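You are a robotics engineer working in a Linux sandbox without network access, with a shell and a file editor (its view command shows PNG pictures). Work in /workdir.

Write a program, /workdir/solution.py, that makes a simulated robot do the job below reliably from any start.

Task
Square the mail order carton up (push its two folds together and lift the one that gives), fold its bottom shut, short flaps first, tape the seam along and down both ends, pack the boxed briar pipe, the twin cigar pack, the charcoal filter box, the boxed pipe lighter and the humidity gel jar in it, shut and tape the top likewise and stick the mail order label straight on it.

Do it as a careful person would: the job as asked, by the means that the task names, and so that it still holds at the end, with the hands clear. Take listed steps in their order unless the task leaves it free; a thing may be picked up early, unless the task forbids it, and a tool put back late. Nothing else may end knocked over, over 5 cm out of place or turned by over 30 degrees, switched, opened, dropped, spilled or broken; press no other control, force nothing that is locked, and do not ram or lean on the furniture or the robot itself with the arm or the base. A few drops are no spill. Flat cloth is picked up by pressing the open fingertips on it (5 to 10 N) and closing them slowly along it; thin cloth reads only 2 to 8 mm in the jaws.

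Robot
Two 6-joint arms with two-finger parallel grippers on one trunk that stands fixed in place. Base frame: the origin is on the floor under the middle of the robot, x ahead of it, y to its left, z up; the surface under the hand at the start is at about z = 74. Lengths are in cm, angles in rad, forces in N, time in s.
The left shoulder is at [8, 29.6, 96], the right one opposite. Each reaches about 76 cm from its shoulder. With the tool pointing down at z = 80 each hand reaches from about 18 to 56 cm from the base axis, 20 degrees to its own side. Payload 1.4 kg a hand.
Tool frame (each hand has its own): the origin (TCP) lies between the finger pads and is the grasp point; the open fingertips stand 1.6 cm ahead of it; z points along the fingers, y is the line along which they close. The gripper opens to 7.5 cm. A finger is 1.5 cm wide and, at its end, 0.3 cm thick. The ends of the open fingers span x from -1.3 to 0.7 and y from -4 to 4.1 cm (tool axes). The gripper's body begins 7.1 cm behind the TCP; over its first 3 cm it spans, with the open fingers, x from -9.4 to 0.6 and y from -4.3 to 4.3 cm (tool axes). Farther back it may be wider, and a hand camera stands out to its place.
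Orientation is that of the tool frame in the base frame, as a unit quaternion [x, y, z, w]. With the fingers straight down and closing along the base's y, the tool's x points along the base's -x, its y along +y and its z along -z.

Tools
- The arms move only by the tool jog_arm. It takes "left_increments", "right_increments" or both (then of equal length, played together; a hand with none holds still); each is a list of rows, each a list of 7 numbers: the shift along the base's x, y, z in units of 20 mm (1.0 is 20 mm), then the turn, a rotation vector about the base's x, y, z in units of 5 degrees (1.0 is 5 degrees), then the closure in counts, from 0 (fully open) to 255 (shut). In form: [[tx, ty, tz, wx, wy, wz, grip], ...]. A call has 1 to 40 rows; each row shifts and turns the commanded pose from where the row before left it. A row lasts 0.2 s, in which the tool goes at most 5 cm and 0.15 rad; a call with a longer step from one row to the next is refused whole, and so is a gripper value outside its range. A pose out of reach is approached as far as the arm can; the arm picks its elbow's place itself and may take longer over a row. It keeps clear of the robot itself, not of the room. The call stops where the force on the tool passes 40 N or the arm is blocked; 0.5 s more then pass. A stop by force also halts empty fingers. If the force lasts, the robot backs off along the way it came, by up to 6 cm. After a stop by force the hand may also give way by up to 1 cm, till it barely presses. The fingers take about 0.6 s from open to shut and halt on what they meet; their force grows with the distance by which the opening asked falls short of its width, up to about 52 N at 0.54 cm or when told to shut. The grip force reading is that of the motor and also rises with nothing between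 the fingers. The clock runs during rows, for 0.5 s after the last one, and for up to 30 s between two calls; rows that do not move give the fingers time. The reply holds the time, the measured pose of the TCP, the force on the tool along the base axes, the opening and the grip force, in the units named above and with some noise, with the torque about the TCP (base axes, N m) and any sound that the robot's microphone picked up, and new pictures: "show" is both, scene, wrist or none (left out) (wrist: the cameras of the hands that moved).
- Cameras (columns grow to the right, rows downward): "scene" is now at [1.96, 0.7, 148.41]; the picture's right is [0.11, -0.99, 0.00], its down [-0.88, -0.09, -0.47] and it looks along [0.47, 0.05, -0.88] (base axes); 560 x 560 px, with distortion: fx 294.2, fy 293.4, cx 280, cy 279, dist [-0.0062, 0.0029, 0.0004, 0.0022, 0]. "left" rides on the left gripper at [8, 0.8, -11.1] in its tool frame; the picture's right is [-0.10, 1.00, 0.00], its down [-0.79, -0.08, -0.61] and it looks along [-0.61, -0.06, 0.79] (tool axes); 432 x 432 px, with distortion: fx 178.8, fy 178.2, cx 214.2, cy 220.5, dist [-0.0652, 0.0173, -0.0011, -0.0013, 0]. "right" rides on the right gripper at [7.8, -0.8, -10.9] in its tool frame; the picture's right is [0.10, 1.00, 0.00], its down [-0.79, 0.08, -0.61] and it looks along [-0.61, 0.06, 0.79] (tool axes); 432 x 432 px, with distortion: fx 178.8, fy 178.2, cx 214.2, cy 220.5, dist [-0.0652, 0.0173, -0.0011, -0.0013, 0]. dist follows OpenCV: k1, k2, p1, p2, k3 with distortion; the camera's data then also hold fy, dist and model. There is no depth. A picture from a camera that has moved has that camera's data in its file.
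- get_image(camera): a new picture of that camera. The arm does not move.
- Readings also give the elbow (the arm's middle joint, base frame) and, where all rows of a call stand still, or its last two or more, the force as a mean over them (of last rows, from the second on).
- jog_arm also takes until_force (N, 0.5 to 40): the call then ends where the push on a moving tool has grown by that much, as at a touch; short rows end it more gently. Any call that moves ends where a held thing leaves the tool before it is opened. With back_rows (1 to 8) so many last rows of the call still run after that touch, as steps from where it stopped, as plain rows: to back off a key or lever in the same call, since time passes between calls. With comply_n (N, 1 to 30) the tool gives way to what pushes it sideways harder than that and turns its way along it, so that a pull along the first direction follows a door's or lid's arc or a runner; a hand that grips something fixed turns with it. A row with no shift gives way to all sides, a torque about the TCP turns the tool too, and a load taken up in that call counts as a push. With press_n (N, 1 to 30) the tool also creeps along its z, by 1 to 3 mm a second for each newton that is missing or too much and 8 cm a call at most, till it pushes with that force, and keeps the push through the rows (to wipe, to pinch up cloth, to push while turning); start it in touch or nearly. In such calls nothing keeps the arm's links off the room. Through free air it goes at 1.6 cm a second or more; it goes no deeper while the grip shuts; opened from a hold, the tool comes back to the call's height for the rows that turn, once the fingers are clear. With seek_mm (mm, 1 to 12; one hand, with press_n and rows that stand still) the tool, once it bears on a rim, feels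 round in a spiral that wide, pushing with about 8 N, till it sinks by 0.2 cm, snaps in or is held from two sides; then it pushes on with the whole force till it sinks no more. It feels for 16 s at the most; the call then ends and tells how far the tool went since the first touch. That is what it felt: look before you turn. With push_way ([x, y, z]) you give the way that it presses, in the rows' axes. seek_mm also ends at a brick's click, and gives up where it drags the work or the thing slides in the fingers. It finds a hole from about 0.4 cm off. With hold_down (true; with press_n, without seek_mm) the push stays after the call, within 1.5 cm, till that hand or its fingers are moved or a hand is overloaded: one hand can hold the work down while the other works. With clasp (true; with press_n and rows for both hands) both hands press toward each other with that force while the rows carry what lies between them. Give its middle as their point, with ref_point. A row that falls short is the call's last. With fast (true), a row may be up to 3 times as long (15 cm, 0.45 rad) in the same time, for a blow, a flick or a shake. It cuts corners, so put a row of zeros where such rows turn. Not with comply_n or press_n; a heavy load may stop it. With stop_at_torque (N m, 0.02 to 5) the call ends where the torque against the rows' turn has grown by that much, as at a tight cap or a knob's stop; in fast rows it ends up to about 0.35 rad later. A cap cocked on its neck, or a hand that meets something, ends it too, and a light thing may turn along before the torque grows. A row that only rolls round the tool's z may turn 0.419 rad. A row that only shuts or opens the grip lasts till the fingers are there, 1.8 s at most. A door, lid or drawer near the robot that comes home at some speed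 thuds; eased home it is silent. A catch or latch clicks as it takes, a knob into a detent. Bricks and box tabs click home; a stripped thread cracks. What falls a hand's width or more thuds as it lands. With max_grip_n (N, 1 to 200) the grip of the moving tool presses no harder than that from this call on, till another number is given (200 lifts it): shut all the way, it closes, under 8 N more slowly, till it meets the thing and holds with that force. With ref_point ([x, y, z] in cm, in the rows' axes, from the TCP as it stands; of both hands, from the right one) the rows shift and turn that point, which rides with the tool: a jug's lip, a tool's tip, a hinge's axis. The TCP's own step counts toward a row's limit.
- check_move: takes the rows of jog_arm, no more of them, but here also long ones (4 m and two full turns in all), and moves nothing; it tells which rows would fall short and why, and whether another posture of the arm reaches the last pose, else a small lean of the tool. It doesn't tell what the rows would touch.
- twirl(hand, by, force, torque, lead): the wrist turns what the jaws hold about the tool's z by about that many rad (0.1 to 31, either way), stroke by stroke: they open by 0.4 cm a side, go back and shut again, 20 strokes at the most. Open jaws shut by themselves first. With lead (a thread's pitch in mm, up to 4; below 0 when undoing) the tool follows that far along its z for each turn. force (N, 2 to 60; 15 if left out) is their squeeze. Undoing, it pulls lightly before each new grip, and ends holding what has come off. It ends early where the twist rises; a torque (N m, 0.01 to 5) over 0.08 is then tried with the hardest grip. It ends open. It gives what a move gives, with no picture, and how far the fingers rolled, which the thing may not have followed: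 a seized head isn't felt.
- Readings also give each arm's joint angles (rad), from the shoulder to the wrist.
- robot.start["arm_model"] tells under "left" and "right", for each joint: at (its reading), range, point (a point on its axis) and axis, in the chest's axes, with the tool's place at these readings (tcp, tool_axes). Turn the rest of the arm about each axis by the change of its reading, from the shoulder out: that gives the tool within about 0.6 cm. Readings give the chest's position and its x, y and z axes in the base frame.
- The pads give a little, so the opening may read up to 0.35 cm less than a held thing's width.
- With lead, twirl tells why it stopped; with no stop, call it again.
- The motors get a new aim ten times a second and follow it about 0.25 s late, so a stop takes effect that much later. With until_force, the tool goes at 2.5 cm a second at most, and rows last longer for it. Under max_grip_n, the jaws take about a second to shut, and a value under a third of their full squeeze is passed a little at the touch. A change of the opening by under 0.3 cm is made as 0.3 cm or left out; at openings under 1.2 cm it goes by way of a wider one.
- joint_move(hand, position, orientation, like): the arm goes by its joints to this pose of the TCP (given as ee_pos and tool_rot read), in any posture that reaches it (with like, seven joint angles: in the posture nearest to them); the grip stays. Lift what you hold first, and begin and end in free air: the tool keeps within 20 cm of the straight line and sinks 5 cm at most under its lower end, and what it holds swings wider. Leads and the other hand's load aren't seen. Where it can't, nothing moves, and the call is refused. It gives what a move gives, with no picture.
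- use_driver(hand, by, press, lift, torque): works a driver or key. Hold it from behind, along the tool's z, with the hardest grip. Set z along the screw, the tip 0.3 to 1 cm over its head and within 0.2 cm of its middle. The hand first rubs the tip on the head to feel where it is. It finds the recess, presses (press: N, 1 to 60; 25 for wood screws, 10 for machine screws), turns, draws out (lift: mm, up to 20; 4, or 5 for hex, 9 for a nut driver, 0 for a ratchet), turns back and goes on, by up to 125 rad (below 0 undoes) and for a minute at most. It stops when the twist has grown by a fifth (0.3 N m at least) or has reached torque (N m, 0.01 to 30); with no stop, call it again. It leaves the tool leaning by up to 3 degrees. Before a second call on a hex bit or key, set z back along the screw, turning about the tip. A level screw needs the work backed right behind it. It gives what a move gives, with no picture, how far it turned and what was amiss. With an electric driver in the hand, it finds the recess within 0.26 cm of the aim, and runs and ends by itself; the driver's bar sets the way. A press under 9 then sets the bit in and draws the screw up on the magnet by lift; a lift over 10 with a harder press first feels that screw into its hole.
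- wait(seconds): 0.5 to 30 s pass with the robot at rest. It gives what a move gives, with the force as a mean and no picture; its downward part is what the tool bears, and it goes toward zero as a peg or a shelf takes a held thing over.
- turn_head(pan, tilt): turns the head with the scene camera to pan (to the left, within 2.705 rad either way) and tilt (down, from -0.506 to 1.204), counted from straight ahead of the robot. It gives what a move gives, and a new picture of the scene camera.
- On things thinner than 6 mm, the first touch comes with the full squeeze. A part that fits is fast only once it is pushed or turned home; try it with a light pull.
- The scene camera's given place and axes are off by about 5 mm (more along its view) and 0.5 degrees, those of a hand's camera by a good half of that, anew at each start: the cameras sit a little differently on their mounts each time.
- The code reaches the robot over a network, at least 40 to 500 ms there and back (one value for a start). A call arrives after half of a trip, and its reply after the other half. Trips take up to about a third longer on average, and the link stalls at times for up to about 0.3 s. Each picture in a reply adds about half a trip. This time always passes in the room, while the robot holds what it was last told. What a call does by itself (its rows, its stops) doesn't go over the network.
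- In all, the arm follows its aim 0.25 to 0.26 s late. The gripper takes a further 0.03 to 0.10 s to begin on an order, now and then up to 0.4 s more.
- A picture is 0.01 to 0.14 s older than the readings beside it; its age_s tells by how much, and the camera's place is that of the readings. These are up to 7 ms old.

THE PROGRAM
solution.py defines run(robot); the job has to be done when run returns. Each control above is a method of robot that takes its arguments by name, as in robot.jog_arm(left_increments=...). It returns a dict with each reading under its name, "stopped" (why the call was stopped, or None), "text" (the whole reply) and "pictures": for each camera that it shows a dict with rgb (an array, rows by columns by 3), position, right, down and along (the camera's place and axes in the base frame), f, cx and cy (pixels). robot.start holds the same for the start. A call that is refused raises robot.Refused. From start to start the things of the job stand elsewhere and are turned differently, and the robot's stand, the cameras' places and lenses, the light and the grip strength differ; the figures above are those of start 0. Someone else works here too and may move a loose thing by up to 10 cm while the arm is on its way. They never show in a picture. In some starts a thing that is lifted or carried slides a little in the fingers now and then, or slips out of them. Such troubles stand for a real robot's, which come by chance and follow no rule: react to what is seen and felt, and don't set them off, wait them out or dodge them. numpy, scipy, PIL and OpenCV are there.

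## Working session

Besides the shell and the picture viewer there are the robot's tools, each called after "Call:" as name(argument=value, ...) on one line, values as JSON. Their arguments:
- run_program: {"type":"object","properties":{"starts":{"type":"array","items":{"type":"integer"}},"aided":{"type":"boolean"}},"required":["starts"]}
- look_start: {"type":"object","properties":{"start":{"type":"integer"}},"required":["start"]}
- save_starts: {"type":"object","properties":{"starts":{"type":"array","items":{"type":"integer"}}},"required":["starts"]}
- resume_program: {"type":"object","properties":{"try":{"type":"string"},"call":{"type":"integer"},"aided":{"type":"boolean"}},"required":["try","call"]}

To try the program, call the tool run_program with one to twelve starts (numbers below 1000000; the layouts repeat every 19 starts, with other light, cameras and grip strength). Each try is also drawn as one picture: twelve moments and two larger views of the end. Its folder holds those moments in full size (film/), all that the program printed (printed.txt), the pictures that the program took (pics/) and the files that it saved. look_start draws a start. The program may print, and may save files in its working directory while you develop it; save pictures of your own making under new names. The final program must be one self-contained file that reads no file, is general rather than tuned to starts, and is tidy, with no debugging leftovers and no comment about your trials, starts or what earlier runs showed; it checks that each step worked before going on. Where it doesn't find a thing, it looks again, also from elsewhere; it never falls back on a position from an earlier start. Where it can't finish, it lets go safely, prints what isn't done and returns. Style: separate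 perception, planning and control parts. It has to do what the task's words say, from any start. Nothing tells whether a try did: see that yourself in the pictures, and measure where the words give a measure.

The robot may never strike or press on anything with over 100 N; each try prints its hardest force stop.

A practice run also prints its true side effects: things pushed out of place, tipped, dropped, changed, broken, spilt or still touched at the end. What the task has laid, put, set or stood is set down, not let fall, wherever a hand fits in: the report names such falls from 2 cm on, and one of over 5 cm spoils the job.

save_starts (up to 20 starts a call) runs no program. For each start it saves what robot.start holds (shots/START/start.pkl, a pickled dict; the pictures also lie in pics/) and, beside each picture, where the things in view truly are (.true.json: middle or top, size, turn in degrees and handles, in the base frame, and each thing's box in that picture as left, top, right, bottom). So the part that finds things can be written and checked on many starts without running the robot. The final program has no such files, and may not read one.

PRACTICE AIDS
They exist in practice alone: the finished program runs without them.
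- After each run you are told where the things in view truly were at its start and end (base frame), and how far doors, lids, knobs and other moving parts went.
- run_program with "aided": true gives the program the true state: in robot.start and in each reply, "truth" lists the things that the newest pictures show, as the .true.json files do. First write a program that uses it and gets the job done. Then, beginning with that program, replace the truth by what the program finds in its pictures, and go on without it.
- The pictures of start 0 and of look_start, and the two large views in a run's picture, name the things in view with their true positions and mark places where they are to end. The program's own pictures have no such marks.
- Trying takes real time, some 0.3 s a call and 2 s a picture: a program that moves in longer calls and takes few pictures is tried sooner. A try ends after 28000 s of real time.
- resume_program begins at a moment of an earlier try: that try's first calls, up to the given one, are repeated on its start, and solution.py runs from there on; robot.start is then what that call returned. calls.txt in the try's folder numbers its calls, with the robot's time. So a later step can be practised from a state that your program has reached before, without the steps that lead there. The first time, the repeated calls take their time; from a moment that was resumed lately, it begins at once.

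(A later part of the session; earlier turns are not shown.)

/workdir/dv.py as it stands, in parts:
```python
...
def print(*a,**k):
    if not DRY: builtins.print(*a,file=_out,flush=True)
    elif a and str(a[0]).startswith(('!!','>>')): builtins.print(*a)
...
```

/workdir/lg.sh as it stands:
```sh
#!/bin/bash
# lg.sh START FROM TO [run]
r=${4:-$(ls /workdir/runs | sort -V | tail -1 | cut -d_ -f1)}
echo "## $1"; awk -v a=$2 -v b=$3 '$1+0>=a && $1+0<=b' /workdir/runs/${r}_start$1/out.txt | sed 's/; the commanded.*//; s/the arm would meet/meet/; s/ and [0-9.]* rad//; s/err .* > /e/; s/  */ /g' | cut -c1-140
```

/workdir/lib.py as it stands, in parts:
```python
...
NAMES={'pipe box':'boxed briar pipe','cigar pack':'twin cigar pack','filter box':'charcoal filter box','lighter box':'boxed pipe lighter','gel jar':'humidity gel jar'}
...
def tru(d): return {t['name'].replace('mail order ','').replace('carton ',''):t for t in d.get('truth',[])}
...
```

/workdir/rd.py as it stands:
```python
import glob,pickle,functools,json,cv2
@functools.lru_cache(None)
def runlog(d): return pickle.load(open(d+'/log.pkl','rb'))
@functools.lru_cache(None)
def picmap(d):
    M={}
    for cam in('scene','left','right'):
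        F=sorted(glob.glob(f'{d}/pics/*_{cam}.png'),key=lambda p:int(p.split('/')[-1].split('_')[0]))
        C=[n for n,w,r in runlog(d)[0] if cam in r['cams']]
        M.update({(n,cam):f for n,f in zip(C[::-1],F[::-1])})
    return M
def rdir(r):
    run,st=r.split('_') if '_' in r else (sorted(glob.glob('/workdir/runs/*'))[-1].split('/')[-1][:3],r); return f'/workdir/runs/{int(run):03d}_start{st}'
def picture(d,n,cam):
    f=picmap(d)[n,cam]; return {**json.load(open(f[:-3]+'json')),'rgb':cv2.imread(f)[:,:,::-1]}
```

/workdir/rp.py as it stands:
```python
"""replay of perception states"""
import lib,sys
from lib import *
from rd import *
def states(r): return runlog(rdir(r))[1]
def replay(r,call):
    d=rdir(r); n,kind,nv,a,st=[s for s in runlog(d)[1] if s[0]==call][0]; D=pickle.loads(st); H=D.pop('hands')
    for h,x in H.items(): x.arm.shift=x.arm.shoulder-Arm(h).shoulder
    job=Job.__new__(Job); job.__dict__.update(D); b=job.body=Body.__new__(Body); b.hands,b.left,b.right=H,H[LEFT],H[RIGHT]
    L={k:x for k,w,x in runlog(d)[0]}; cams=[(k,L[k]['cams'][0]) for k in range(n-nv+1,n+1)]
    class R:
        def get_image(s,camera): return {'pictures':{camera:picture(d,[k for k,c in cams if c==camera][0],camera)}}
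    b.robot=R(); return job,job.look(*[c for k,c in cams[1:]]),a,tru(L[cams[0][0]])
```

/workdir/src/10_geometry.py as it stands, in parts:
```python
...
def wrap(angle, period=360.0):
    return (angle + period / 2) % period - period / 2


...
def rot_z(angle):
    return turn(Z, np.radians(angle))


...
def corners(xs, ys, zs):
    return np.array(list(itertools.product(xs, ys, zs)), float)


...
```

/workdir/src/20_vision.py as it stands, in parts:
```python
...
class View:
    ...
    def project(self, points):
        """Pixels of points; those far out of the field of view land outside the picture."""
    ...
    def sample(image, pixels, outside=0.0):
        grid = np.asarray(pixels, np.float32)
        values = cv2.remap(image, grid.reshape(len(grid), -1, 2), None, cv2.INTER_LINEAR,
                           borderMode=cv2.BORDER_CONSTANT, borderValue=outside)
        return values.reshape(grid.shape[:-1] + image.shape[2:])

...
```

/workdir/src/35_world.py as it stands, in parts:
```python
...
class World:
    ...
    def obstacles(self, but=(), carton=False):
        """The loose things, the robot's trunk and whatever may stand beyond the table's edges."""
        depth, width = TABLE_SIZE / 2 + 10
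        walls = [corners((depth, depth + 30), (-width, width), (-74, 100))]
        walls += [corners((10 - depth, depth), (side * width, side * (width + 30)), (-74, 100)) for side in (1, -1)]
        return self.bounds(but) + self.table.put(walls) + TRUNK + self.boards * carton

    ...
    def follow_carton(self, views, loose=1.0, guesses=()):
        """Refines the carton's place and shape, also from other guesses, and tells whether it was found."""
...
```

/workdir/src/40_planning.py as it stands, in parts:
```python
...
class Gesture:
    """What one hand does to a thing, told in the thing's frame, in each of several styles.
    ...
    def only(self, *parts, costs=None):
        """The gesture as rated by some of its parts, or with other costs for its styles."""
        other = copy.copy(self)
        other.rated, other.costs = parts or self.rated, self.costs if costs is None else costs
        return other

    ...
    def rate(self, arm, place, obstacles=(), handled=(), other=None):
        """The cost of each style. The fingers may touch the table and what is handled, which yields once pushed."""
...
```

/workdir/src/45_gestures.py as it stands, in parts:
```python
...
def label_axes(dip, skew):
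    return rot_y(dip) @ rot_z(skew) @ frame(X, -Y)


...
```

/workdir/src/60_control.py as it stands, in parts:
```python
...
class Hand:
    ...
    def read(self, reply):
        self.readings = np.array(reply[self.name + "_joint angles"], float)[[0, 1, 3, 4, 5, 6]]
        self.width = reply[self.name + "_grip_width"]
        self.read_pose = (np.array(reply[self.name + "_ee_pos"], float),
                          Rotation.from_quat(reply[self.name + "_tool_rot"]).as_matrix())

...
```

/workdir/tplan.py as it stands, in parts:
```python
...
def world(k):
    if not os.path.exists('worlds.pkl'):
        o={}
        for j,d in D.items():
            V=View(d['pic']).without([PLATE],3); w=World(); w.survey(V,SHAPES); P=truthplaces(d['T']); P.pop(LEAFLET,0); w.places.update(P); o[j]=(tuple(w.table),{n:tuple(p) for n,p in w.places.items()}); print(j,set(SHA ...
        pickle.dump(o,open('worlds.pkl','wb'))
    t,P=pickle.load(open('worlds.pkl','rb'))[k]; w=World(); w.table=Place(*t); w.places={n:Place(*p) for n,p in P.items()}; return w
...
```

```bash
cd /workdir && f=$(grep -l "59 stage63/go86 L(-2.5" runs/06*/out.txt); echo $f; grep -B7 -A7 "59 stage63/go86 L(-2.5" $f | cut -c1-200; grep -n "stick_lab" runs/069_start12/out.txt | cut -c1-120; cat m.py
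```

```text
runs/067_start3/out.txt
49 stage63/put160 L(-0.1,0.1,-0.2)  
51   plan stage63 l 0.0 0 0 0 0
54   CONFIRM cigar pack 1 (45.7,31.8,86.9) cig(0.3,0.1,-0.1)
55 stage63/pick136 L(-0.0,0.1,0.0)  
56 stage63/pick137  
57 stage63/pick138 L(-0.1,0.0,-0.3)w4.30  
58 stage63/pick144 L(-0.1,0.0,-0.3)  
59 stage63/go86 L(-2.5,-0.6,0.3)w2.65  stopped in row 40 (left hand): the held thing left the tool; the commanded pose is now the measured one
59 PRINT Trouble: stopped in row 40 (left hand): the held thing left the tool; the commanded pose is now the measured one.
60 attempt32/<lambda>200 L(0.0,0.1,0.0)w0.00  
61 attempt32/back_off211 L(-0.1,0.0,-0.4)  
63 layout (40.0,10.0,10.0) (36.0,-8.0,5.0) (36.0,-14.0,10.0) (42.0,-8.0,62.0) (46.0,2.0,40.0) (34.0,6.0,15.0) (38.0,-12.0,15.0) (50.0,-10.0,59.0)
63 ===== 2 square the carton up
63   plan crack_fold101 l 0.0 0 0 38
63   plan crack_fold101 r 2.1 42 0 25
398:469   plan stick_labe319 r 1.9 12
400:473 stick_labe320 R(0.1,-0.0,0.0)  
401:474 stick_labe321  
402:475 stick_labe322 R(0.5,-0.2,0.5)w0.02  
403:476 stick_labe323 R(0.1,-0.1,-0.1)  
404:477   plan stick_labe325 r 0.0 12
406:480 stick_labe326 R(0.2,0.1,0.1)  
407:481 stick_labe327 R(0.0,0.0,-0.2)  
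408:482 stick_labe329 R(0.2,-0.2,0.0)  
409:484 stick_labe329 R(0.4,-0.4,0.4)  
410:486 stick_labe329 R(-0.1,0.1,0.2)w1.44  
411:488 stick_labe329 R(-0.4,-0.1,-0.5)  
412:490 stick_labe329 R(-1.1,0.8,-0.4)w4.01  
413:492 stick_labe329 R(-1.2,0.9,-0.5)w7.49  
414:494 stick_labe331 R(0.2,-0.2,-0.3)  
#!/usr/bin/env python3
"""m.py crop scale cols  RUN_START:call[l|r],call.. ...   (crop 'x0,y0,x1,y1' or -)"""
import sys,glob,cv2,numpy as np
from mont import grid,label
from rd import *
crop=sys.argv[1]; sc=float(sys.argv[2]); ims=[]
last=sorted(glob.glob('/workdir/runs/*'))[-1].split('/')[-1][:3]
for a in sys.argv[4:]:
    r,cs=a.split(':'); run,st=r.split('_') if '_' in r else (last,r); d=f'/workdir/runs/{int(run):03d}_start{st}'
    for c in cs.split(','):
        cam={'l':'left','r':'right'}.get(c[-1],'scene'); c=c.rstrip('lr')
        for n in (range(int(c.split('-')[0]),int(c.split('-')[1])+1) if '-' in c else [int(c)]):
            if (n,cam) not in picmap(d): continue
            im=cv2.imread(picmap(d)[n,cam])
            if crop!='-':
                x0,y0,x1,y1=map(int,crop.split(',')); im=im[y0:y1,x0:x1] if cam=='scene' else cv2.resize(im,(y1-y0,)*2,interpolation=cv2.INTER_AREA) if sc<1.5 else cv2.resize(im,(int((y1-y0)*sc),)*2,interpolation=cv2.INTER_AREA)
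            if cam=='scene' or crop=='-' or sc<1.5: im=cv2.resize(im,None,fx=sc,fy=sc,interpolation=cv2.INTER_CUBIC if sc>1 else cv2.INTER_AREA)
            ims.append(label(im[:,:,::-1],f'{st}:{n}{cam[0]}'))
grid(ims,int(sys.argv[3]))
```

```bash
cd /workdir && python3 m.py 180,170,400,390 1.5 4 069_12:477r,480r,483r,487r,491r,493r,495r,496-499; grep -n "=====" runs/069_start12/out.txt | tr '\n' ' '
```

```text
(990, 1320, 3)
1:0 ===== 0 look round 2:19 ===== 1 make room 52:84 ===== 2 square the carton up 92:135 ===== 3 fold the bottom shut 161:206 ===== 4 tape the bottom 201:251 ===== 5 turn the carton over 219:271 ===== 6 pack the cigar pack 235:289 ===== 7 pack the pipe box 253:312 ===== 8 pack the gel jar 269:330 ===== 9 pack the filter box 285:348 ===== 10 pack the lighter box 301:366 ===== 11 fold the top shut 359:424 ===== 12 tape the top 397:468 ===== 13 stick the label on 416:498 ===== 14 put the tape gun back 
```

View /workdir/v/a.png

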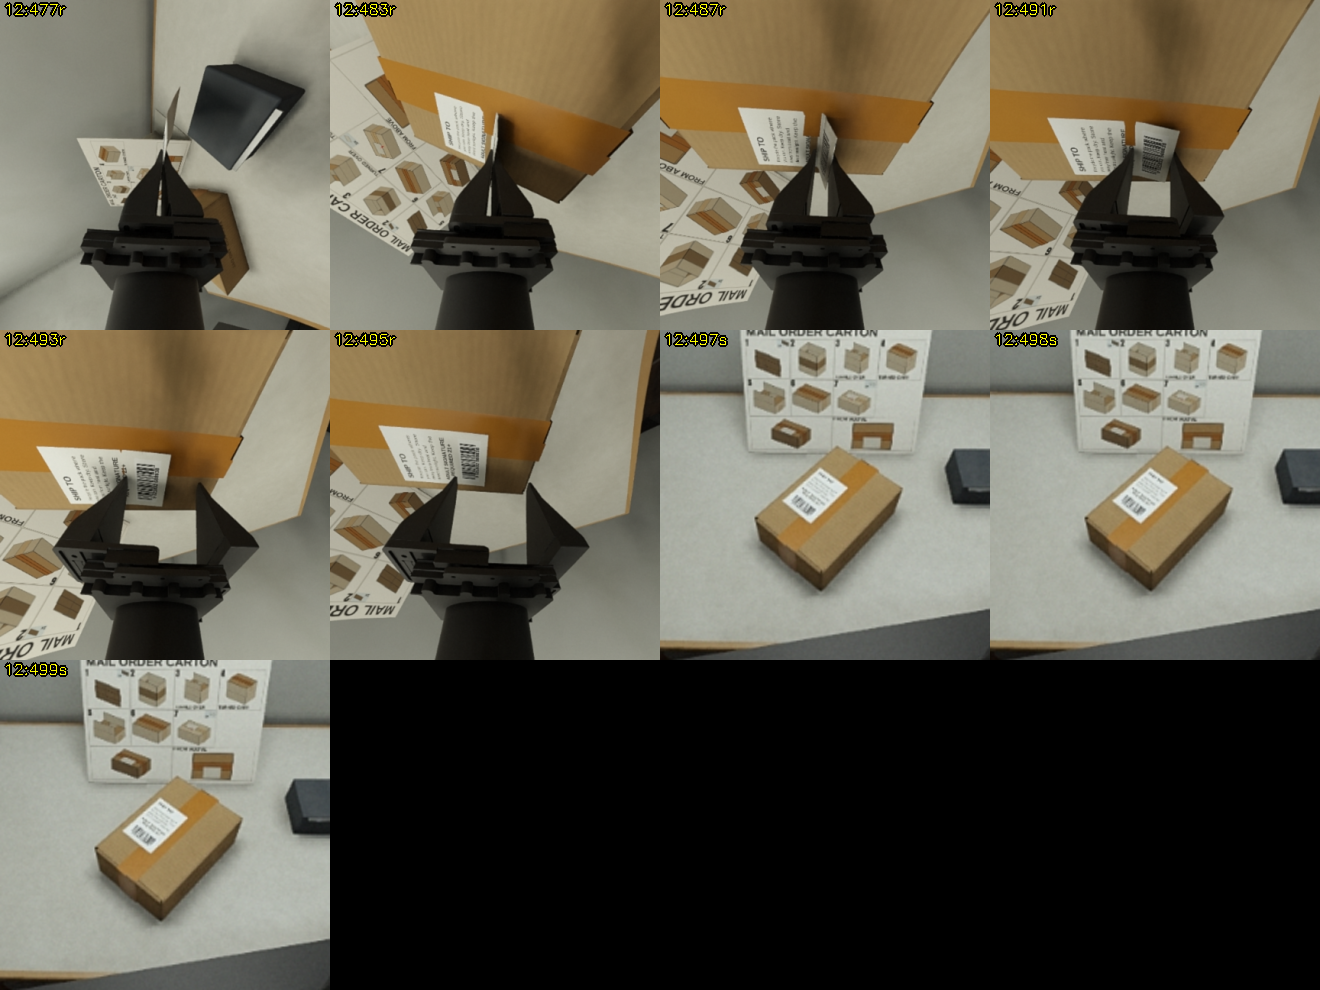

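```bash
cd /workdir && cat tmv.py; python3 tmv.py $(ls -d runs/06[679]_start* | sed 's/runs\///;s/start//') 2>&1 | cut -c1-170 | head -50
```

```text
"""tmv.py RUN_START...: when did bystanders move"""
from rp import *
for r in sys.argv[1:]:
  last={}; o=[]
  for n,w,rep in runlog(rdir(r))[0]:
    for k,t in tru(rep).items():
        if 'centre' in t and ('feeder' in k or k=='leaflet' or 'printer' in k or k=='label' and 'stick' not in w):
            v=np.r_[t['centre'][:2],t['yaw']/6]
            if k in last and np.abs(v-last[k]).max()>.4: o.append(f'{n} {w} {k} {(v-last[k])*(1,1,6)}')
            last[k]=v
  print(r,*o[:6],sep='\n  ')
066_0
  265 pack283/go86 leaflet [1.1 0.1 3. ]
066_11
066_13
066_14
066_18
066_2
066_4
066_5
066_7
066_9
067_1
  203 tape263/look35 leaflet [ 1.8 -0.2  2. ]
067_10
067_12
  108 attempt32/<lambda>200 label [-2.1 -3.5 22. ]
  111 attempt32/go86 label feeder [-2.2 -2.5 22. ]
067_15
  463 return_gun328/look35 label [-17.9  45.4  -4. ]
067_16
067_2
  526 return_gun328/look35 label [-19.9  26.3 -35. ]
067_3
  466 return_gun328/look35 label [-19.8  24.2 -53. ]
067_4
  484 return_gun328/look35 label [  0.7  29.6 -34. ]
067_6
067_8
069_12
  499 return_gun338/look35 label [ -0.2  38.5 -41. ]
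069_6
  549 return_gun338/look35 label [-17.2  32.1   0. ]
```

```bash
cd /workdir && cat > tmv.py <<'EOF'
"""tmv.py RUN: things that moved while not handled"""
from rp import *
for d in sorted(glob.glob(f'/workdir/runs/{sys.argv[1]}_start*')):
  last={}; o=[]; L=runlog(d)[0]; out=open(d+'/out.txt').read()
  TN={**NAMES,GUN:'red tape gun',FEEDER:'label'}; conf={v:[int(x) for x in re.findall(r'(\d+)   CONFIRM '+k+' 1',out)] for k,v in TN.items()}
  for n,w,rep in L:
    for k,t in tru(rep).items():
        if 'centre' in t and 'yaw' in t and (k in TN.values() or k in('leaflet','label feeder')):
            v=np.r_[t['centre'][:2],t['yaw']]
            if k in last:
                dv=v-last[k][1]; dv[2]=wrap(dv[2],180)
                handled=any(last[k][0]-3<=c<n-3 for c in conf.get(k,())) or k==TN.get(FLAT) and conf[k] and n>conf[k][0]+2 or k in [TN[g] for g in GOODS] and conf[k] and n>conf[k][-1]
                if np.abs(dv/(1,1,6)).max()>1.2 and not handled: o.append(f'{last[k][0]}-{n} {w[:10]} {k[:12]} {dv.round(0)}')
            last[k]=n,v
  if o: print(d[-11:],'; '.join(o[:6]))
EOF
python3 tmv.py '06[5679]' | cut -c1-330
```

```text
Traceback (most recent call last):
  File "/workdir/tmv.py", line 4, in <module>
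    last={}; o=[]; L=runlog(d)[0]; out=open(d+'/out.txt').read()
                     ~~~~~~^^^
  File "/workdir/rd.py", line 3, in runlog
    def runlog(d): return pickle.load(open(d+'/log.pkl','rb'))
                                      ~~~~^^^^^^^^^^^^^^^^^^^
FileNotFoundError: [Errno 2] No such file or directory: '/workdir/runs/065_start14/log.pkl'
```

```bash
cd /workdir && sed -i "s|^for d in sorted(glob.glob(f'/workdir/runs/{sys.argv\[1\]}_start\*')):|for d in sorted(f[:-8] for f in glob.glob(f'/workdir/runs/{sys.argv[1]}_start*/log.pkl')):|" tmv.py; python3 tmv.py '06[5679]' | cut -c1-330
```

```text
/066_start0 26-27 stage63/go charcoal fil [ 2. 30. 39.]; 42-43 stage63/go boxed pipe l [  8.   6. -24.]; 70-71 stage63/go boxed briar  [  6.  24. -47.]; 179-180 fetch_gun2 red tape gun [ 0. -0. 18.]; 200-201 tape250/go red tape gun [ 11.  24. -56.]; 201-202 tape250/go red tape gun [  1.   5. -53.]
066_start11 165-166 fetch_gun2 red tape gun [ 0. -0. 29.]; 186-187 tape250/go red tape gun [ 1. -3. 10.]; 209-210 tape250/go red tape gun [11. 29.  2.]; 211-212 roll_tape2 red tape gun [-1.  2. -5.]; 212-213 roll_tape2 red tape gun [-1.  2. -2.]; 213-214 roll_tape2 red tape gun [-1.  2. -9.]
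066_start13 26-27 stage63/go twin cigar p [ -4.   7. -33.]; 27-28 stage63/go twin cigar p [ 3.  4. 37.]; 43-44 stage63/go boxed briar  [ 4.  6. 25.]; 190-191 tape250/go red tape gun [ 12.  12. -45.]; 191-192 tape250/go red tape gun [ 2. 12.  5.]; 193-194 tape250/go red tape gun [-4. -1.  2.]
066_start14 26-27 stage63/go boxed pipe l [ 5. -1. -2.]; 146-147 fetch_gun2 red tape gun [ 0. -4. 23.]; 167-168 tape250/go red tape gun [ 16.  26. -54.]; 168-169 tape250/go red tape gun [  0.   4. -18.]; 170-171 tape250/go red tape gun [-4. -1. -2.]; 172-173 roll_tape2 red tape gun [ -1.   0. -18.]
066_start18 26-27 stage63/go humidity gel [-0. 24.  2.]; 35-36 stage63/go boxed briar  [-4.  4.  0.]; 47-48 stage63/go boxed briar  [ 4. 24. -8.]; 63-64 stage63/go twin cigar p [ 7.  8. 85.]; 79-80 stage63/go charcoal fil [-6. 36. 34.]; 183-184 fetch_gun2 red tape gun [-8. -0.  5.]
/066_start2 171-172 fetch_gun2 red tape gun [-2. -6. 16.]; 192-193 tape250/go red tape gun [ 11.  24. -59.]; 193-194 tape250/go red tape gun [1. 7. 8.]; 195-196 tape250/go red tape gun [ -4.  -0. -12.]; 197-198 roll_tape2 red tape gun [-1.  0.  8.]; 198-199 roll_tape2 red tape gun [ -2.   2. -19.]
/066_start5 191-192 fetch_gun2 red tape gun [-12.   2.  30.]; 212-213 tape250/go red tape gun [  9.  25. -60.]; 213-214 tape250/go red tape gun [  1.   7. -20.]; 215-216 tape250/go red tape gun [ -6.  -3. -23.]; 217-218 roll_tape2 red tape gun [ -1.   1. -21.]; 218-219 roll_tape2 red tape gun [-2.  2. -1.]
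/066_start7 26-27 stage63/go charcoal fil [-10.  11. -57.]; 42-43 stage63/go boxed briar  [-14.  10. -42.]; 43-44 stage63/go boxed briar  [-3.  5. 74.]; 59-60 stage63/go boxed pipe l [-16.  14. -43.]; 60-61 stage63/go boxed pipe l [ -7.   5. -74.]; 166-167 fetch_gun2 red tape gun [-2. -2. 17.]
/066_start9 33-34 stage63/go charcoal fil [  1.   9. -44.]; 43-44 stage63/go boxed briar  [4. 7. 0.]; 55-56 stage63/go boxed briar  [-8. 31. 55.]; 157-158 fetch_gun2 red tape gun [-2. -2.  5.]; 178-179 tape250/go red tape gun [ 28.  15. -20.]; 179-180 tape250/go red tape gun [  3.  11. -17.]
/067_start1 191-192 tape260/go red tape gun [ 34.  30. -38.]; 192-193 tape260/go red tape gun [  1.  17. -43.]; 194-195 roll_tape2 red tape gun [-3.  1. 62.]; 195-196 roll_tape2 red tape gun [ -3.   1. -32.]; 196-197 roll_tape2 red tape gun [-2.  0. -2.]; 197-198 roll_tape2 red tape gun [-6. -0. 22.]
067_start10 42-43 stage63/go twin cigar p [ -4.  24. -15.]; 58-59 stage57/go boxed pipe l [-28.  -6. -24.]; 281-282 fetch_gun2 red tape gun [-4. -2. 18.]; 302-303 tape260/go red tape gun [ 32.  24. -46.]; 303-304 tape260/go red tape gun [ 0. 14. 81.]; 305-306 tape260/go red tape gun [-3. -2. 67.]
067_start12 26-27 stage63/go charcoal fil [4. 4. 1.]; 38-39 stage63/go charcoal fil [ 3. 12. 55.]; 54-55 stage63/go twin cigar p [ 2. 17. 84.]; 55-56 stage63/go twin cigar p [  0.   2. -10.]; 71-72 stage63/go boxed briar  [ 2. 19. 45.]; 87-88 stage63/go boxed pipe l [-21.  29. -74.]
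067_start15 26-27 stage63/go charcoal fil [-5.  8. 12.]; 42-43 stage63/go twin cigar p [ 5. 32. 55.]; 58-59 stage63/go boxed briar  [-3. 28. 24.]; 170-171 fetch_gun2 red tape gun [ 0.  0. 17.]; 191-192 tape260/go red tape gun [ 22.  29. -45.]; 192-193 tape260/go red tape gun [ 2. 14. 88.]
067_start16 26-27 stage63/go humidity gel [ 7. 11. 18.]; 59-60 stage63/go twin cigar p [-6. 29.  4.]; 75-76 stage63/go boxed briar  [ -3.  22. -56.]; 189-190 tape260/go red tape gun [ 22.  18. -43.]; 190-191 tape260/go red tape gun [ 11.  16. -37.]; 192-193 tape260/go red tape gun [-4. -2. 27.]
/067_start2 33-34 stage63/go humidity gel [-0. 32. -1.]; 49-50 stage63/go charcoal fil [  0.  29. -24.]; 65-66 stage63/go boxed briar  [-15.  48.  15.]; 171-172 fetch_gun2 red tape gun [-2. -6. 17.]; 192-193 tape260/go red tape gun [17. 24. 38.]; 193-194 tape260/go red tape gun [ -0.  12. -35.]
/067_start3 26-27 stage63/go charcoal fil [  0.  22. -77.]; 42-43 stage63/go boxed pipe l [  3.   9. -14.]; 58-59 stage63/go twin cigar p [ 2.  4. 62.]; 159-160 fetch_gun2 red tape gun [ 0. -8. 23.]; 193-194 tape260/go red tape gun [ 18.  15. -50.]; 194-195 tape260/go red tape gun [  0.  14. -72.]
/067_start4 19-20 stage63/go humidity gel [-2. -7.  0.]; 31-32 stage63/go humidity gel [-2. 17. 17.]; 47-48 stage63/go boxed pipe l [  4.   8. -60.]; 63-64 stage63/go twin cigar p [ -9.  26. -72.]; 79-80 stage63/go boxed briar  [ -0.   5. -88.]; 192-193 tape260/go red tape gun [ 36.  15. -71.]
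/067_start6 41-42 draw_neare boxed briar  [-5. -1. 12.]; 65-66 draw_neare twin cigar p [-5.  2. 12.]; 214-215 fetch_gun2 red tape gun [-4. -0. 47.]; 235-236 tape260/go red tape gun [ 17.  25. -52.]; 236-237 tape260/go red tape gun [ 1. 14. 84.]; 238-239 tape260/go red tape gun [-3. -1. 30.]
069_start12 26-27 stage63/go charcoal fil [ 7. 16. 59.]; 42-43 stage63/go twin cigar p [ 3. 18. 81.]; 43-44 stage63/go twin cigar p [ 0.  1. -7.]; 59-60 stage63/go boxed briar  [ 8. 12. 75.]; 75-76 stage63/go boxed pipe l [-2. 35. 37.]; 221-222 tape268/go red tape gun [ 32.  34. -39.]
/069_start6 26-27 stage63/go boxed pipe l [-2. -4. 76.]; 42-43 stage63/go charcoal fil [ -2.  20. -43.]; 56-57 draw_neare boxed briar  [-5. -1. 11.]; 64-65 stage63/pi boxed briar  [  2.  -0. -12.]; 74-75 draw_neare boxed briar  [-5.  1. -6.]; 84-85 stage63/go boxed briar  [-19.  19. -38.]
```

```bash
cd /workdir && python3 - <<'EOF'
s=open('tmv.py').read()
s=s.replace("handled=any(last[k][0]-3<=c<n-3 for c in conf.get(k,()))","prev=max([(c,kk) for kk in conf for c in conf[kk] if c<=last[k][0]]+[(0,'')]); handled=prev[1]==k or any(last[k][0]<=c<n for c in conf.get(k,()))")
open('tmv.py','w').write(s)
EOF
python3 tmv.py '06[5679]' | cut -c1-200 | head -12
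```

```text
066_start14 26-27 stage63/go boxed pipe l [ 5. -1. -2.]
066_start18 35-36 stage63/go boxed briar  [-4.  4.  0.]
/066_start9 43-44 stage63/go boxed briar  [4. 7. 0.]
/067_start1 199-200 tape263/go boxed pipe l [0. 0. 8.]; 201-202 tape263/go boxed pipe l [ 2.  4. 13.]; 104-203 tape263/lo leaflet [ 2. -0.  2.]
067_start10 367-368 attempt32/ humidity gel [  7.  10. -67.]; 373-374 attempt32/ humidity gel [ 1.  2. -5.]
067_start12 26-27 stage63/go charcoal fil [4. 4. 1.]; 107-108 attempt32/ label [-2. -4. 22.]; 97-111 attempt32/ label feeder [-2. -2. 22.]
/067_start4 19-20 stage63/go humidity gel [-2. -7.  0.]
/067_start6 247-248 tape263/go humidity gel [ 2.  2. -6.]; 249-250 tape263/go boxed pipe l [-2.  3. 11.]; 249-250 tape263/go humidity gel [  1.   5. -40.]
069_start12 289-290 pack305/go boxed briar  [-1. -8. -2.]; 292-293 pack305/go boxed briar  [-0. -2. -1.]
```

```bash
cd /workdir && cat tp.sh; ./tp.sh 069 | cut -c1-260; ./lg.sh 12 206 251 069 | cut -c1-110 | tail -32
```

```text
#!/bin/bash
# tp.sh RUN : one line per taping pass
for d in $(ls -d /workdir/runs/$1_start* | sort -V); do awk -v d=${d##*start} '/plan hold_shut/{o=d" "$1" "s" ["$6" "$7"]"; f=1} /SEE/{s=$4; if(f&&f<3){o=o" > "$4; f++}} /roll_tape/{r=""; for(i=3;i<=NF;i++) if($i~/^R\(/) r=$i; o=o" "r ($0~/rip/?"r":"") ($0~/snap/?"s":"") ($0~/meet/?"M":"") ($0~/reach|range|limit/?"X":"")} /put153|PRINT/{if(f)print o; f=0}' $d/out.txt; done | sed 's/\([(,]-\?\)0\./\1./g; s/R(/(/g'
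6 262 (47.0,-11.6,61.0) [28 0] > (47.0,-11.6,61.0) > (43.3,-12.2,53.6) (-.0,.1,-.3) (-.6,.4,-.1)r (-.4,.2,-.2)r (-.1,.3,-.3)r (-.1,.3,-.1)r (.1,-.1,.1)r (.8,1.4,1.7)s (-.1,.3,-.2)
6 482 (48.7,-8.8,59.2) [20 0] > (48.7,-8.8,59.2) > (48.1,-9.0,60.7) (-.2,-.0,.1) (-.5,.2,-.4)rs (-.2,-.0,-.0)r (-.0,.1,-.1)r (-.3,-.0,-.3)r (-.0,-.3,-.2)rs (.7,1.8,1.9)s (-.2,.1,-.1)
12 214 (44.9,-9.2,62.8) [20 0] > (44.9,-9.2,62.8) > (41.7,-9.7,59.7) (-.4,.2,-.3) (-1.1,.8,-.3)r (-1.3,.3,-.6)r (-.7,.4,-.9)r (-.2,.1,-.1)r (.2,-.4,-.1)r (.5,.9,1.2)s (-.1,-.0,-.6)
12 432 (44.8,-13.2,41.5) [20 10] > (44.8,-13.2,41.3) > (43.0,-13.8,38.8) (.1,.2,.1) (-.4,.9,-.2)rs (-1.0,.5,-.8)r (-.3,.6,-.9)r (-.1,-.1,-.1)r (.1,-.9,-.1)rs (.9,.7,.7)s (-.0,.2,-.3)
219 hold_shut242 L(0.2,0.3,-1.8) nb81 fb78 ft-0 
220 hold_shut242 L(0.4,-0.3,-0.7) rb90 nb90 fb84 
221 hold_shut242 L(0.3,-0.5,-0.5) 
221 plan tape268 r 0.3
224 SEE 1 (41.7,-9.7,59.7) s88 [90 90 89 90] e(-0.2,0.0,0.1)0.3
224 plan tape268 r 0.0
225 tape268/go86 R(0.2,0.0,-0.5) nt4 
226 SEE 1 (41.7,-9.7,59.6) s88 [90 90 89 90] e(-0.2,0.0,0.1)0.3
227 roll_tape253 R(-0.4,0.2,-0.3) 
228 roll_tape253 L(-0.2,-0.2,-0.5) R(-1.1,0.8,-0.3) rip 
229 mount_edge260 R(-0.7,0.4,-0.6) fb90 rip 
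230 roll_tape253 R(-1.3,0.3,-0.6) rrip 
231 tape272 L(-0.0,-0.1,-0.4) 
231 plan tape273 l 0.1 10 0 34 6
233 SEE 1 (41.2,-9.3,60.4) s88 [90 90 89 90] e(-0.2,0.1,0.1)0.3
234 roll_tape253 R(-0.7,0.4,-0.9) rrrip 
235 tape276 L(-0.1,0.1,-0.5) nt1 
236 roll_tape253 R(-0.2,0.1,-0.1) rip 
237 roll_tape253 R(0.2,-0.4,-0.1) rip 
238 roll_tape253 R(0.5,0.9,1.2) snap 
239 roll_tape253 R(-0.1,-0.0,-0.6) 
240 tape279 L(0.0,-0.3,0.0) 
244 tape281/put153 R(-0.1,0.1,-0.0) 
245 tape281/put154 
246 tape281/put155 R(-0.2,0.2,-0.0) 
247 tape281/put158 
248 tape281/put159 R(-0.2,0.2,-0.2)w6.48 
249 tape281/put160 R(-0.1,-0.0,-0.0) 
251 SEE 1 (41.1,-9.6,60.8) s88 [89 90 89 90] e(-0.4,0.2,0.1)0.4
251 ===== 5 turn the carton over
251 plan lay_down291 l 0.0 0 0 18 27
251 plan lay_down291 r 0.1 45 0 0 20
```

```bash
cd /workdir && ls runs/069_start12/film/ | tr '\n' ' '; cat > t1.py <<'EOF'
from rp import *
# saturation along the seam vs beside it, at every carton sighting after taping
for r in sys.argv[1:]:
    out=open(rdir(r)+'/out.txt').read()
    for c in [int(x) for x in re.findall(r'(\d+) (?:===== (?:5|13) |PRINT Trouble: the \w+ is not taped)',out)]:
        job,views,a,T=replay(r,c); job.world.follow_carton(views,1,[]); V=views[0]; rim=job.rim()
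        def sat(vs,us,z=0.3): return np.array([np.median(V.sample(V.hsv,V.project(rim.put([corners(vs,(u-.5,u,u+.5),(z,))])[0]))[:,1]) for u in us])
        us=np.arange(-11,12,2.75)
        def wall(vs,z): return np.median(V.sample(V.hsv,V.project(rim.put([corners(vs,(12.9,),(z-.4,z,z+.4))])[0])),0)[1:]
        print(r,c,(100*sat((-1,0,1),us)).round().astype(int),(100*sat((-6,-5,5,6),us)).round().astype(int),*[(100*np.r_[wall((-1,0,1),z),wall((-6,-5,5,6),z)]).round().astype(int) for z in (-2,-4.5)])
EOF
python3 t1.py 069_12 069_6 067_2 067_3 067_4 067_15 067_1 067_6 067_8 067_16
```

```text
00_0s.png 01_149s.png 02_384s.png 03_481s.png 04_657s.png 05_741s.png 06_816s.png 07_883s.png 08_968s.png 09_1022s.png 10_1066s.png 11_1066s.png 069_12 251 [72 71 70 69 68 67 64 63 59] [36 38 38 38 38 38 38 38 38] [51 45 53 31] [50 44 52 32]
069_12 468 [72 71 70 69 68 67 66 64 62] [38 39 39 39 39 39 39 39 39] [41 55 52 39] [41 52 52 37]
069_6 299 [69 68 68 67 66 64 62 60 56] [35 36 36 36 36 37 37 37 36] [62 40 49 31] [60 40 49 30]
069_6 518 [70 70 69 68 67 66 64 62 59] [36 37 37 37 37 37 37 37 37] [50 48 51 36] [49 49 51 37]
067_2 282 [67 67 67 66 66 65 63 62 61] [33 34 34 34 34 34 34 34 34] [50 45 50 32] [49 44 49 33]
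067_2 495 [67 67 67 66 65 64 62 60 57] [33 35 35 35 35 35 35 35 35] [48 44 50 33] [46 45 50 33]
067_3 223 [70 70 70 69 68 66 64 60 55] [36 39 39 38 38 39 39 39 39] [55 42 54 27] [51 40 53 29]
067_3 435 [72 73 72 71 70 69 69 67 65] [38 39 39 39 39 39 39 39 39] [57 49 53 39] [55 49 52 39]
067_4 222 [72 72 71 70 69 68 67 65 61] [36 38 38 38 38 38 38 39 39] [59 44 48 31] [51 42 47 31]
067_4 453 [73 73 72 71 70 69 68 66 64] [39 40 40 40 40 40 39 39 39] [50 52 51 41] [49 52 51 40]
067_15 221 [68 69 68 67 66 65 64 62 60] [33 36 36 35 36 36 36 37 37] [60 38 54 28] [59 36 51 28]
067_15 432 [69 69 69 68 67 66 64 62 60] [36 37 37 37 37 37 37 38 37] [53 43 52 33] [51 43 52 32]
067_16 219 [71 71 70 70 69 68 66 64 61] [36 38 38 38 38 38 39 38 38] [60 43 53 33] [57 43 52 33]
```

```bash
cd /workdir && python3 -c "
import cv2
im=cv2.imread('runs/069_start12/film.png'); print(im.shape); h=im.shape[0]; cv2.imwrite('v/a.png',im[int(h*.55):])"; ./lg.sh 12 251 272 069 | grep SEE | cut -c1-60
```

```text
(1000, 1280, 3)
251 SEE 1 (41.1,-9.6,60.8) s88 [89 90 89 90] e(-0.4,0.2,0.1)
254 SEE 1 (40.9,-9.6,61.0) s88 [89 90 89 90] e(-0.5,0.1,0.1)
260 SEE 1 (42.8,-5.7,27.6) s91L [-1 1 -1 0] e(0.1,-0.1,0.0)0
262 SEE 1 (42.8,-5.7,27.6) s91L [-2 1 -1 -1] e(0.1,-0.0,0.0)
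271 SEE 1 (34.4,-0.3,20.6) s91 [ 0 1 0 -1] e(0.0,-0.1,0.0)0.
```

View /workdir/v/a.png

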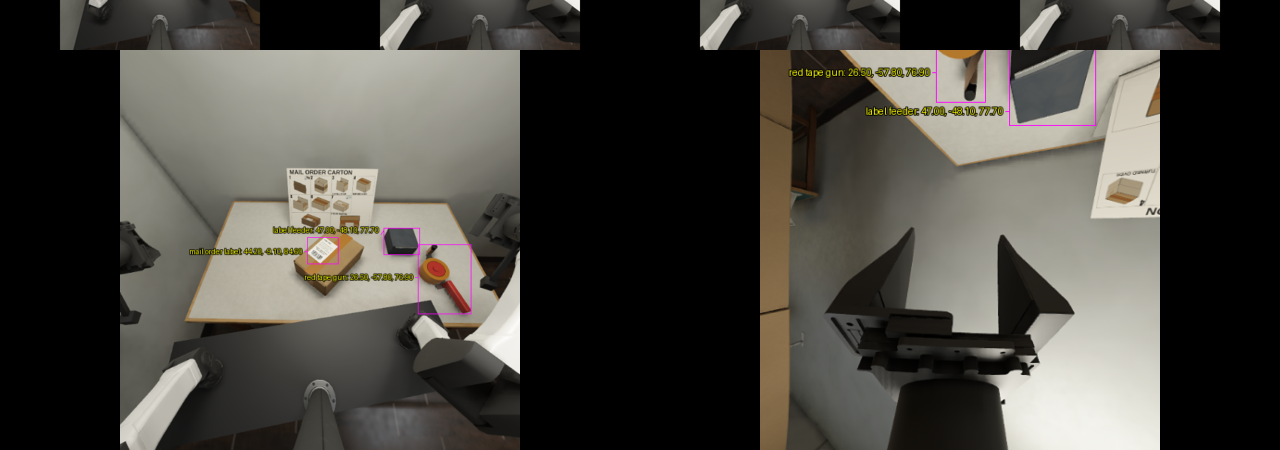

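```bash
cd /workdir && cat tplan.py | head -30; cat > t1.py <<'EOF'
from tplan import *
import lib
lib.TRUNK[0][:]=corners((-20,16.5),(-45,45),(70,90))
def G():
    def build(skew,dip,flip,side):
        def aim(ahead,height,d,opening=SHUT): return Aim(np.array([ahead-3.6,side,height]),label_axes(d,skew)@rot_z(flip),opening)
        return {"enter":[aim(-3,2,dip,3.7),aim(0,.2,dip,3.7)],"peel":[aim(a,h,dip+5) for a,h in((0.7,2.3),(3,6.3),(5,11.3))]}
    return Gesture(RIGHT,build,skew=(25,12,0,38,50,-15,-30,-45),dip=(30,40,20,48),flip=(0,180),side=(0,-2.5,2.5))
g=G()
for k in(17,3,13,16,12):
    w=world(k); f=w.places[FEEDER]; print(k,[round(x,1) for x in f])
    for fl in(0,180):
        c=g.only(costs=np.array([0 if s['flip']==fl else np.inf for s in g.styles])).rate(Arm(RIGHT),f.sub(up=FEEDER_HEIGHT),w.obstacles((FEEDER,FLAT)),f.put(SHAPES[FEEDER].bounds))
        print('  ',[(round(c[i],1),*g.styles[i].values()) for i in np.argsort(c)[:4]])
EOF
python3 t1.py | sed 's/np.float64//g'
```

```text
from tfind import *
import os
def world(k):
    if not os.path.exists('worlds.pkl'):
        o={}
        for j,d in D.items():
            V=View(d['pic']).without([PLATE],3); w=World(); w.survey(V,SHAPES); P=truthplaces(d['T']); P.pop(LEAFLET,0); w.places.update(P); o[j]=(tuple(w.table),{n:tuple(p) for n,p in w.places.items()}); print(j,set(SHAPES)-set(w.places))
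        pickle.dump(o,open('worlds.pkl','wb'))
    t,P=pickle.load(open('worlds.pkl','rb'))[k]; w=World(); w.table=Place(*t); w.places={n:Place(*p) for n,p in P.items()}; return w
arms={h:Arm(h) for h in SIDE}
def chart(G,H,yaws,xs=range(48,30,-3),ys=range(8,-26,-3)):
    for x in xs:
        print(x,' | '.join(''.join((lambda c:'#' if c>3 else '+' if c>=.95 else str(int(c*10)))(sum((g.postures(arms[g.hand],[Place(x,y,yaw,74+H)],range(len(g.ways)))[1][0]).min() for g in G)) for y in ys) for yaw in yaws))
if __name__=='__main__':
    world(0)
    for H in(18.7,10.3):
        print('fold',H,(0,10,20,30,40)); chart([hold_far_flap(),fold_short_flap(LEFT,140),fold_short_flap(RIGHT,140),pinch_near_flap(),bridge_short_flaps(),draw_far_flap()],H,(0,10,20,30,40))
        print('tape',H,(30,40,50,60,70)); chart([pinch_near_flap().only('rest','leave'),press_long_flaps(),run_tape(gun_grip())],H,(30,40,50,60,70))
    print('tongs'); chart([tongs(h) for h in SIDE],0,(10,30,40,50,60))
17 [20.4, -59.2, -32.0]
   [((7.3), -15, 48, 0, -2.5), ((9.4), -15, 40, 0, -2.5), ((9.7), 0, 48, 0, -2.5), ((11.1), 50, 20, 0, -2.5)]
   [((0.0), 12, 48, 180, -2.5), ((0.1), 12, 48, 180, 0), ((0.2), 12, 40, 180, -2.5), ((0.3), 25, 48, 180, 2.5)]
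3 [70.6, -31.0, 23.0]
   [((0.0), 0, 30, 0, 2.5), ((0.0), -15, 30, 0, 2.5), ((0.0), -15, 48, 0, 2.5), ((0.0), -15, 40, 0, 2.5)]
   [((0.0), -30, 30, 180, 2.5), ((0.0), -30, 40, 180, 0), ((0.0), -30, 40, 180, 2.5), ((0.0), -30, 48, 180, 2.5)]
13 [68.4, -28.1, -14.0]
   [((0.0), 25, 30, 0, 0), ((0.0), 25, 30, 0, -2.5), ((0.0), 25, 30, 0, 2.5), ((0.0), 25, 40, 0, -2.5)]
   [((0.0), 12, 30, 180, 0), ((0.0), 12, 30, 180, 2.5), ((0.0), 12, 48, 180, 0), ((0.0), 0, 30, 180, 2.5)]
16 [49.1, -52.4, -12.0]
   [((0.0), 12, 30, 0, 0), ((0.0), 12, 30, 0, 2.5), ((0.0), 0, 30, 0, 2.5), ((0.0), 0, 40, 0, -2.5)]
   [((0.0), 0, 30, 180, 2.5), ((0.0), 12, 48, 180, 0), ((0.0), 0, 40, 180, 2.5), ((0.0), 0, 40, 180, 0)]
12 [44.4, -47.6, -10.0]
   [((0.0), 12, 48, 0, 2.5), ((0.0), 0, 48, 0, 2.5), ((0.0), 0, 48, 0, 0), ((0.0), 0, 48, 0, -2.5)]
   [((0.0), 0, 40, 180, 2.5), ((0.0), 12, 48, 180, 0), ((0.0), 12, 48, 180, 2.5), ((0.0), 0, 40, 180, 0)]
```

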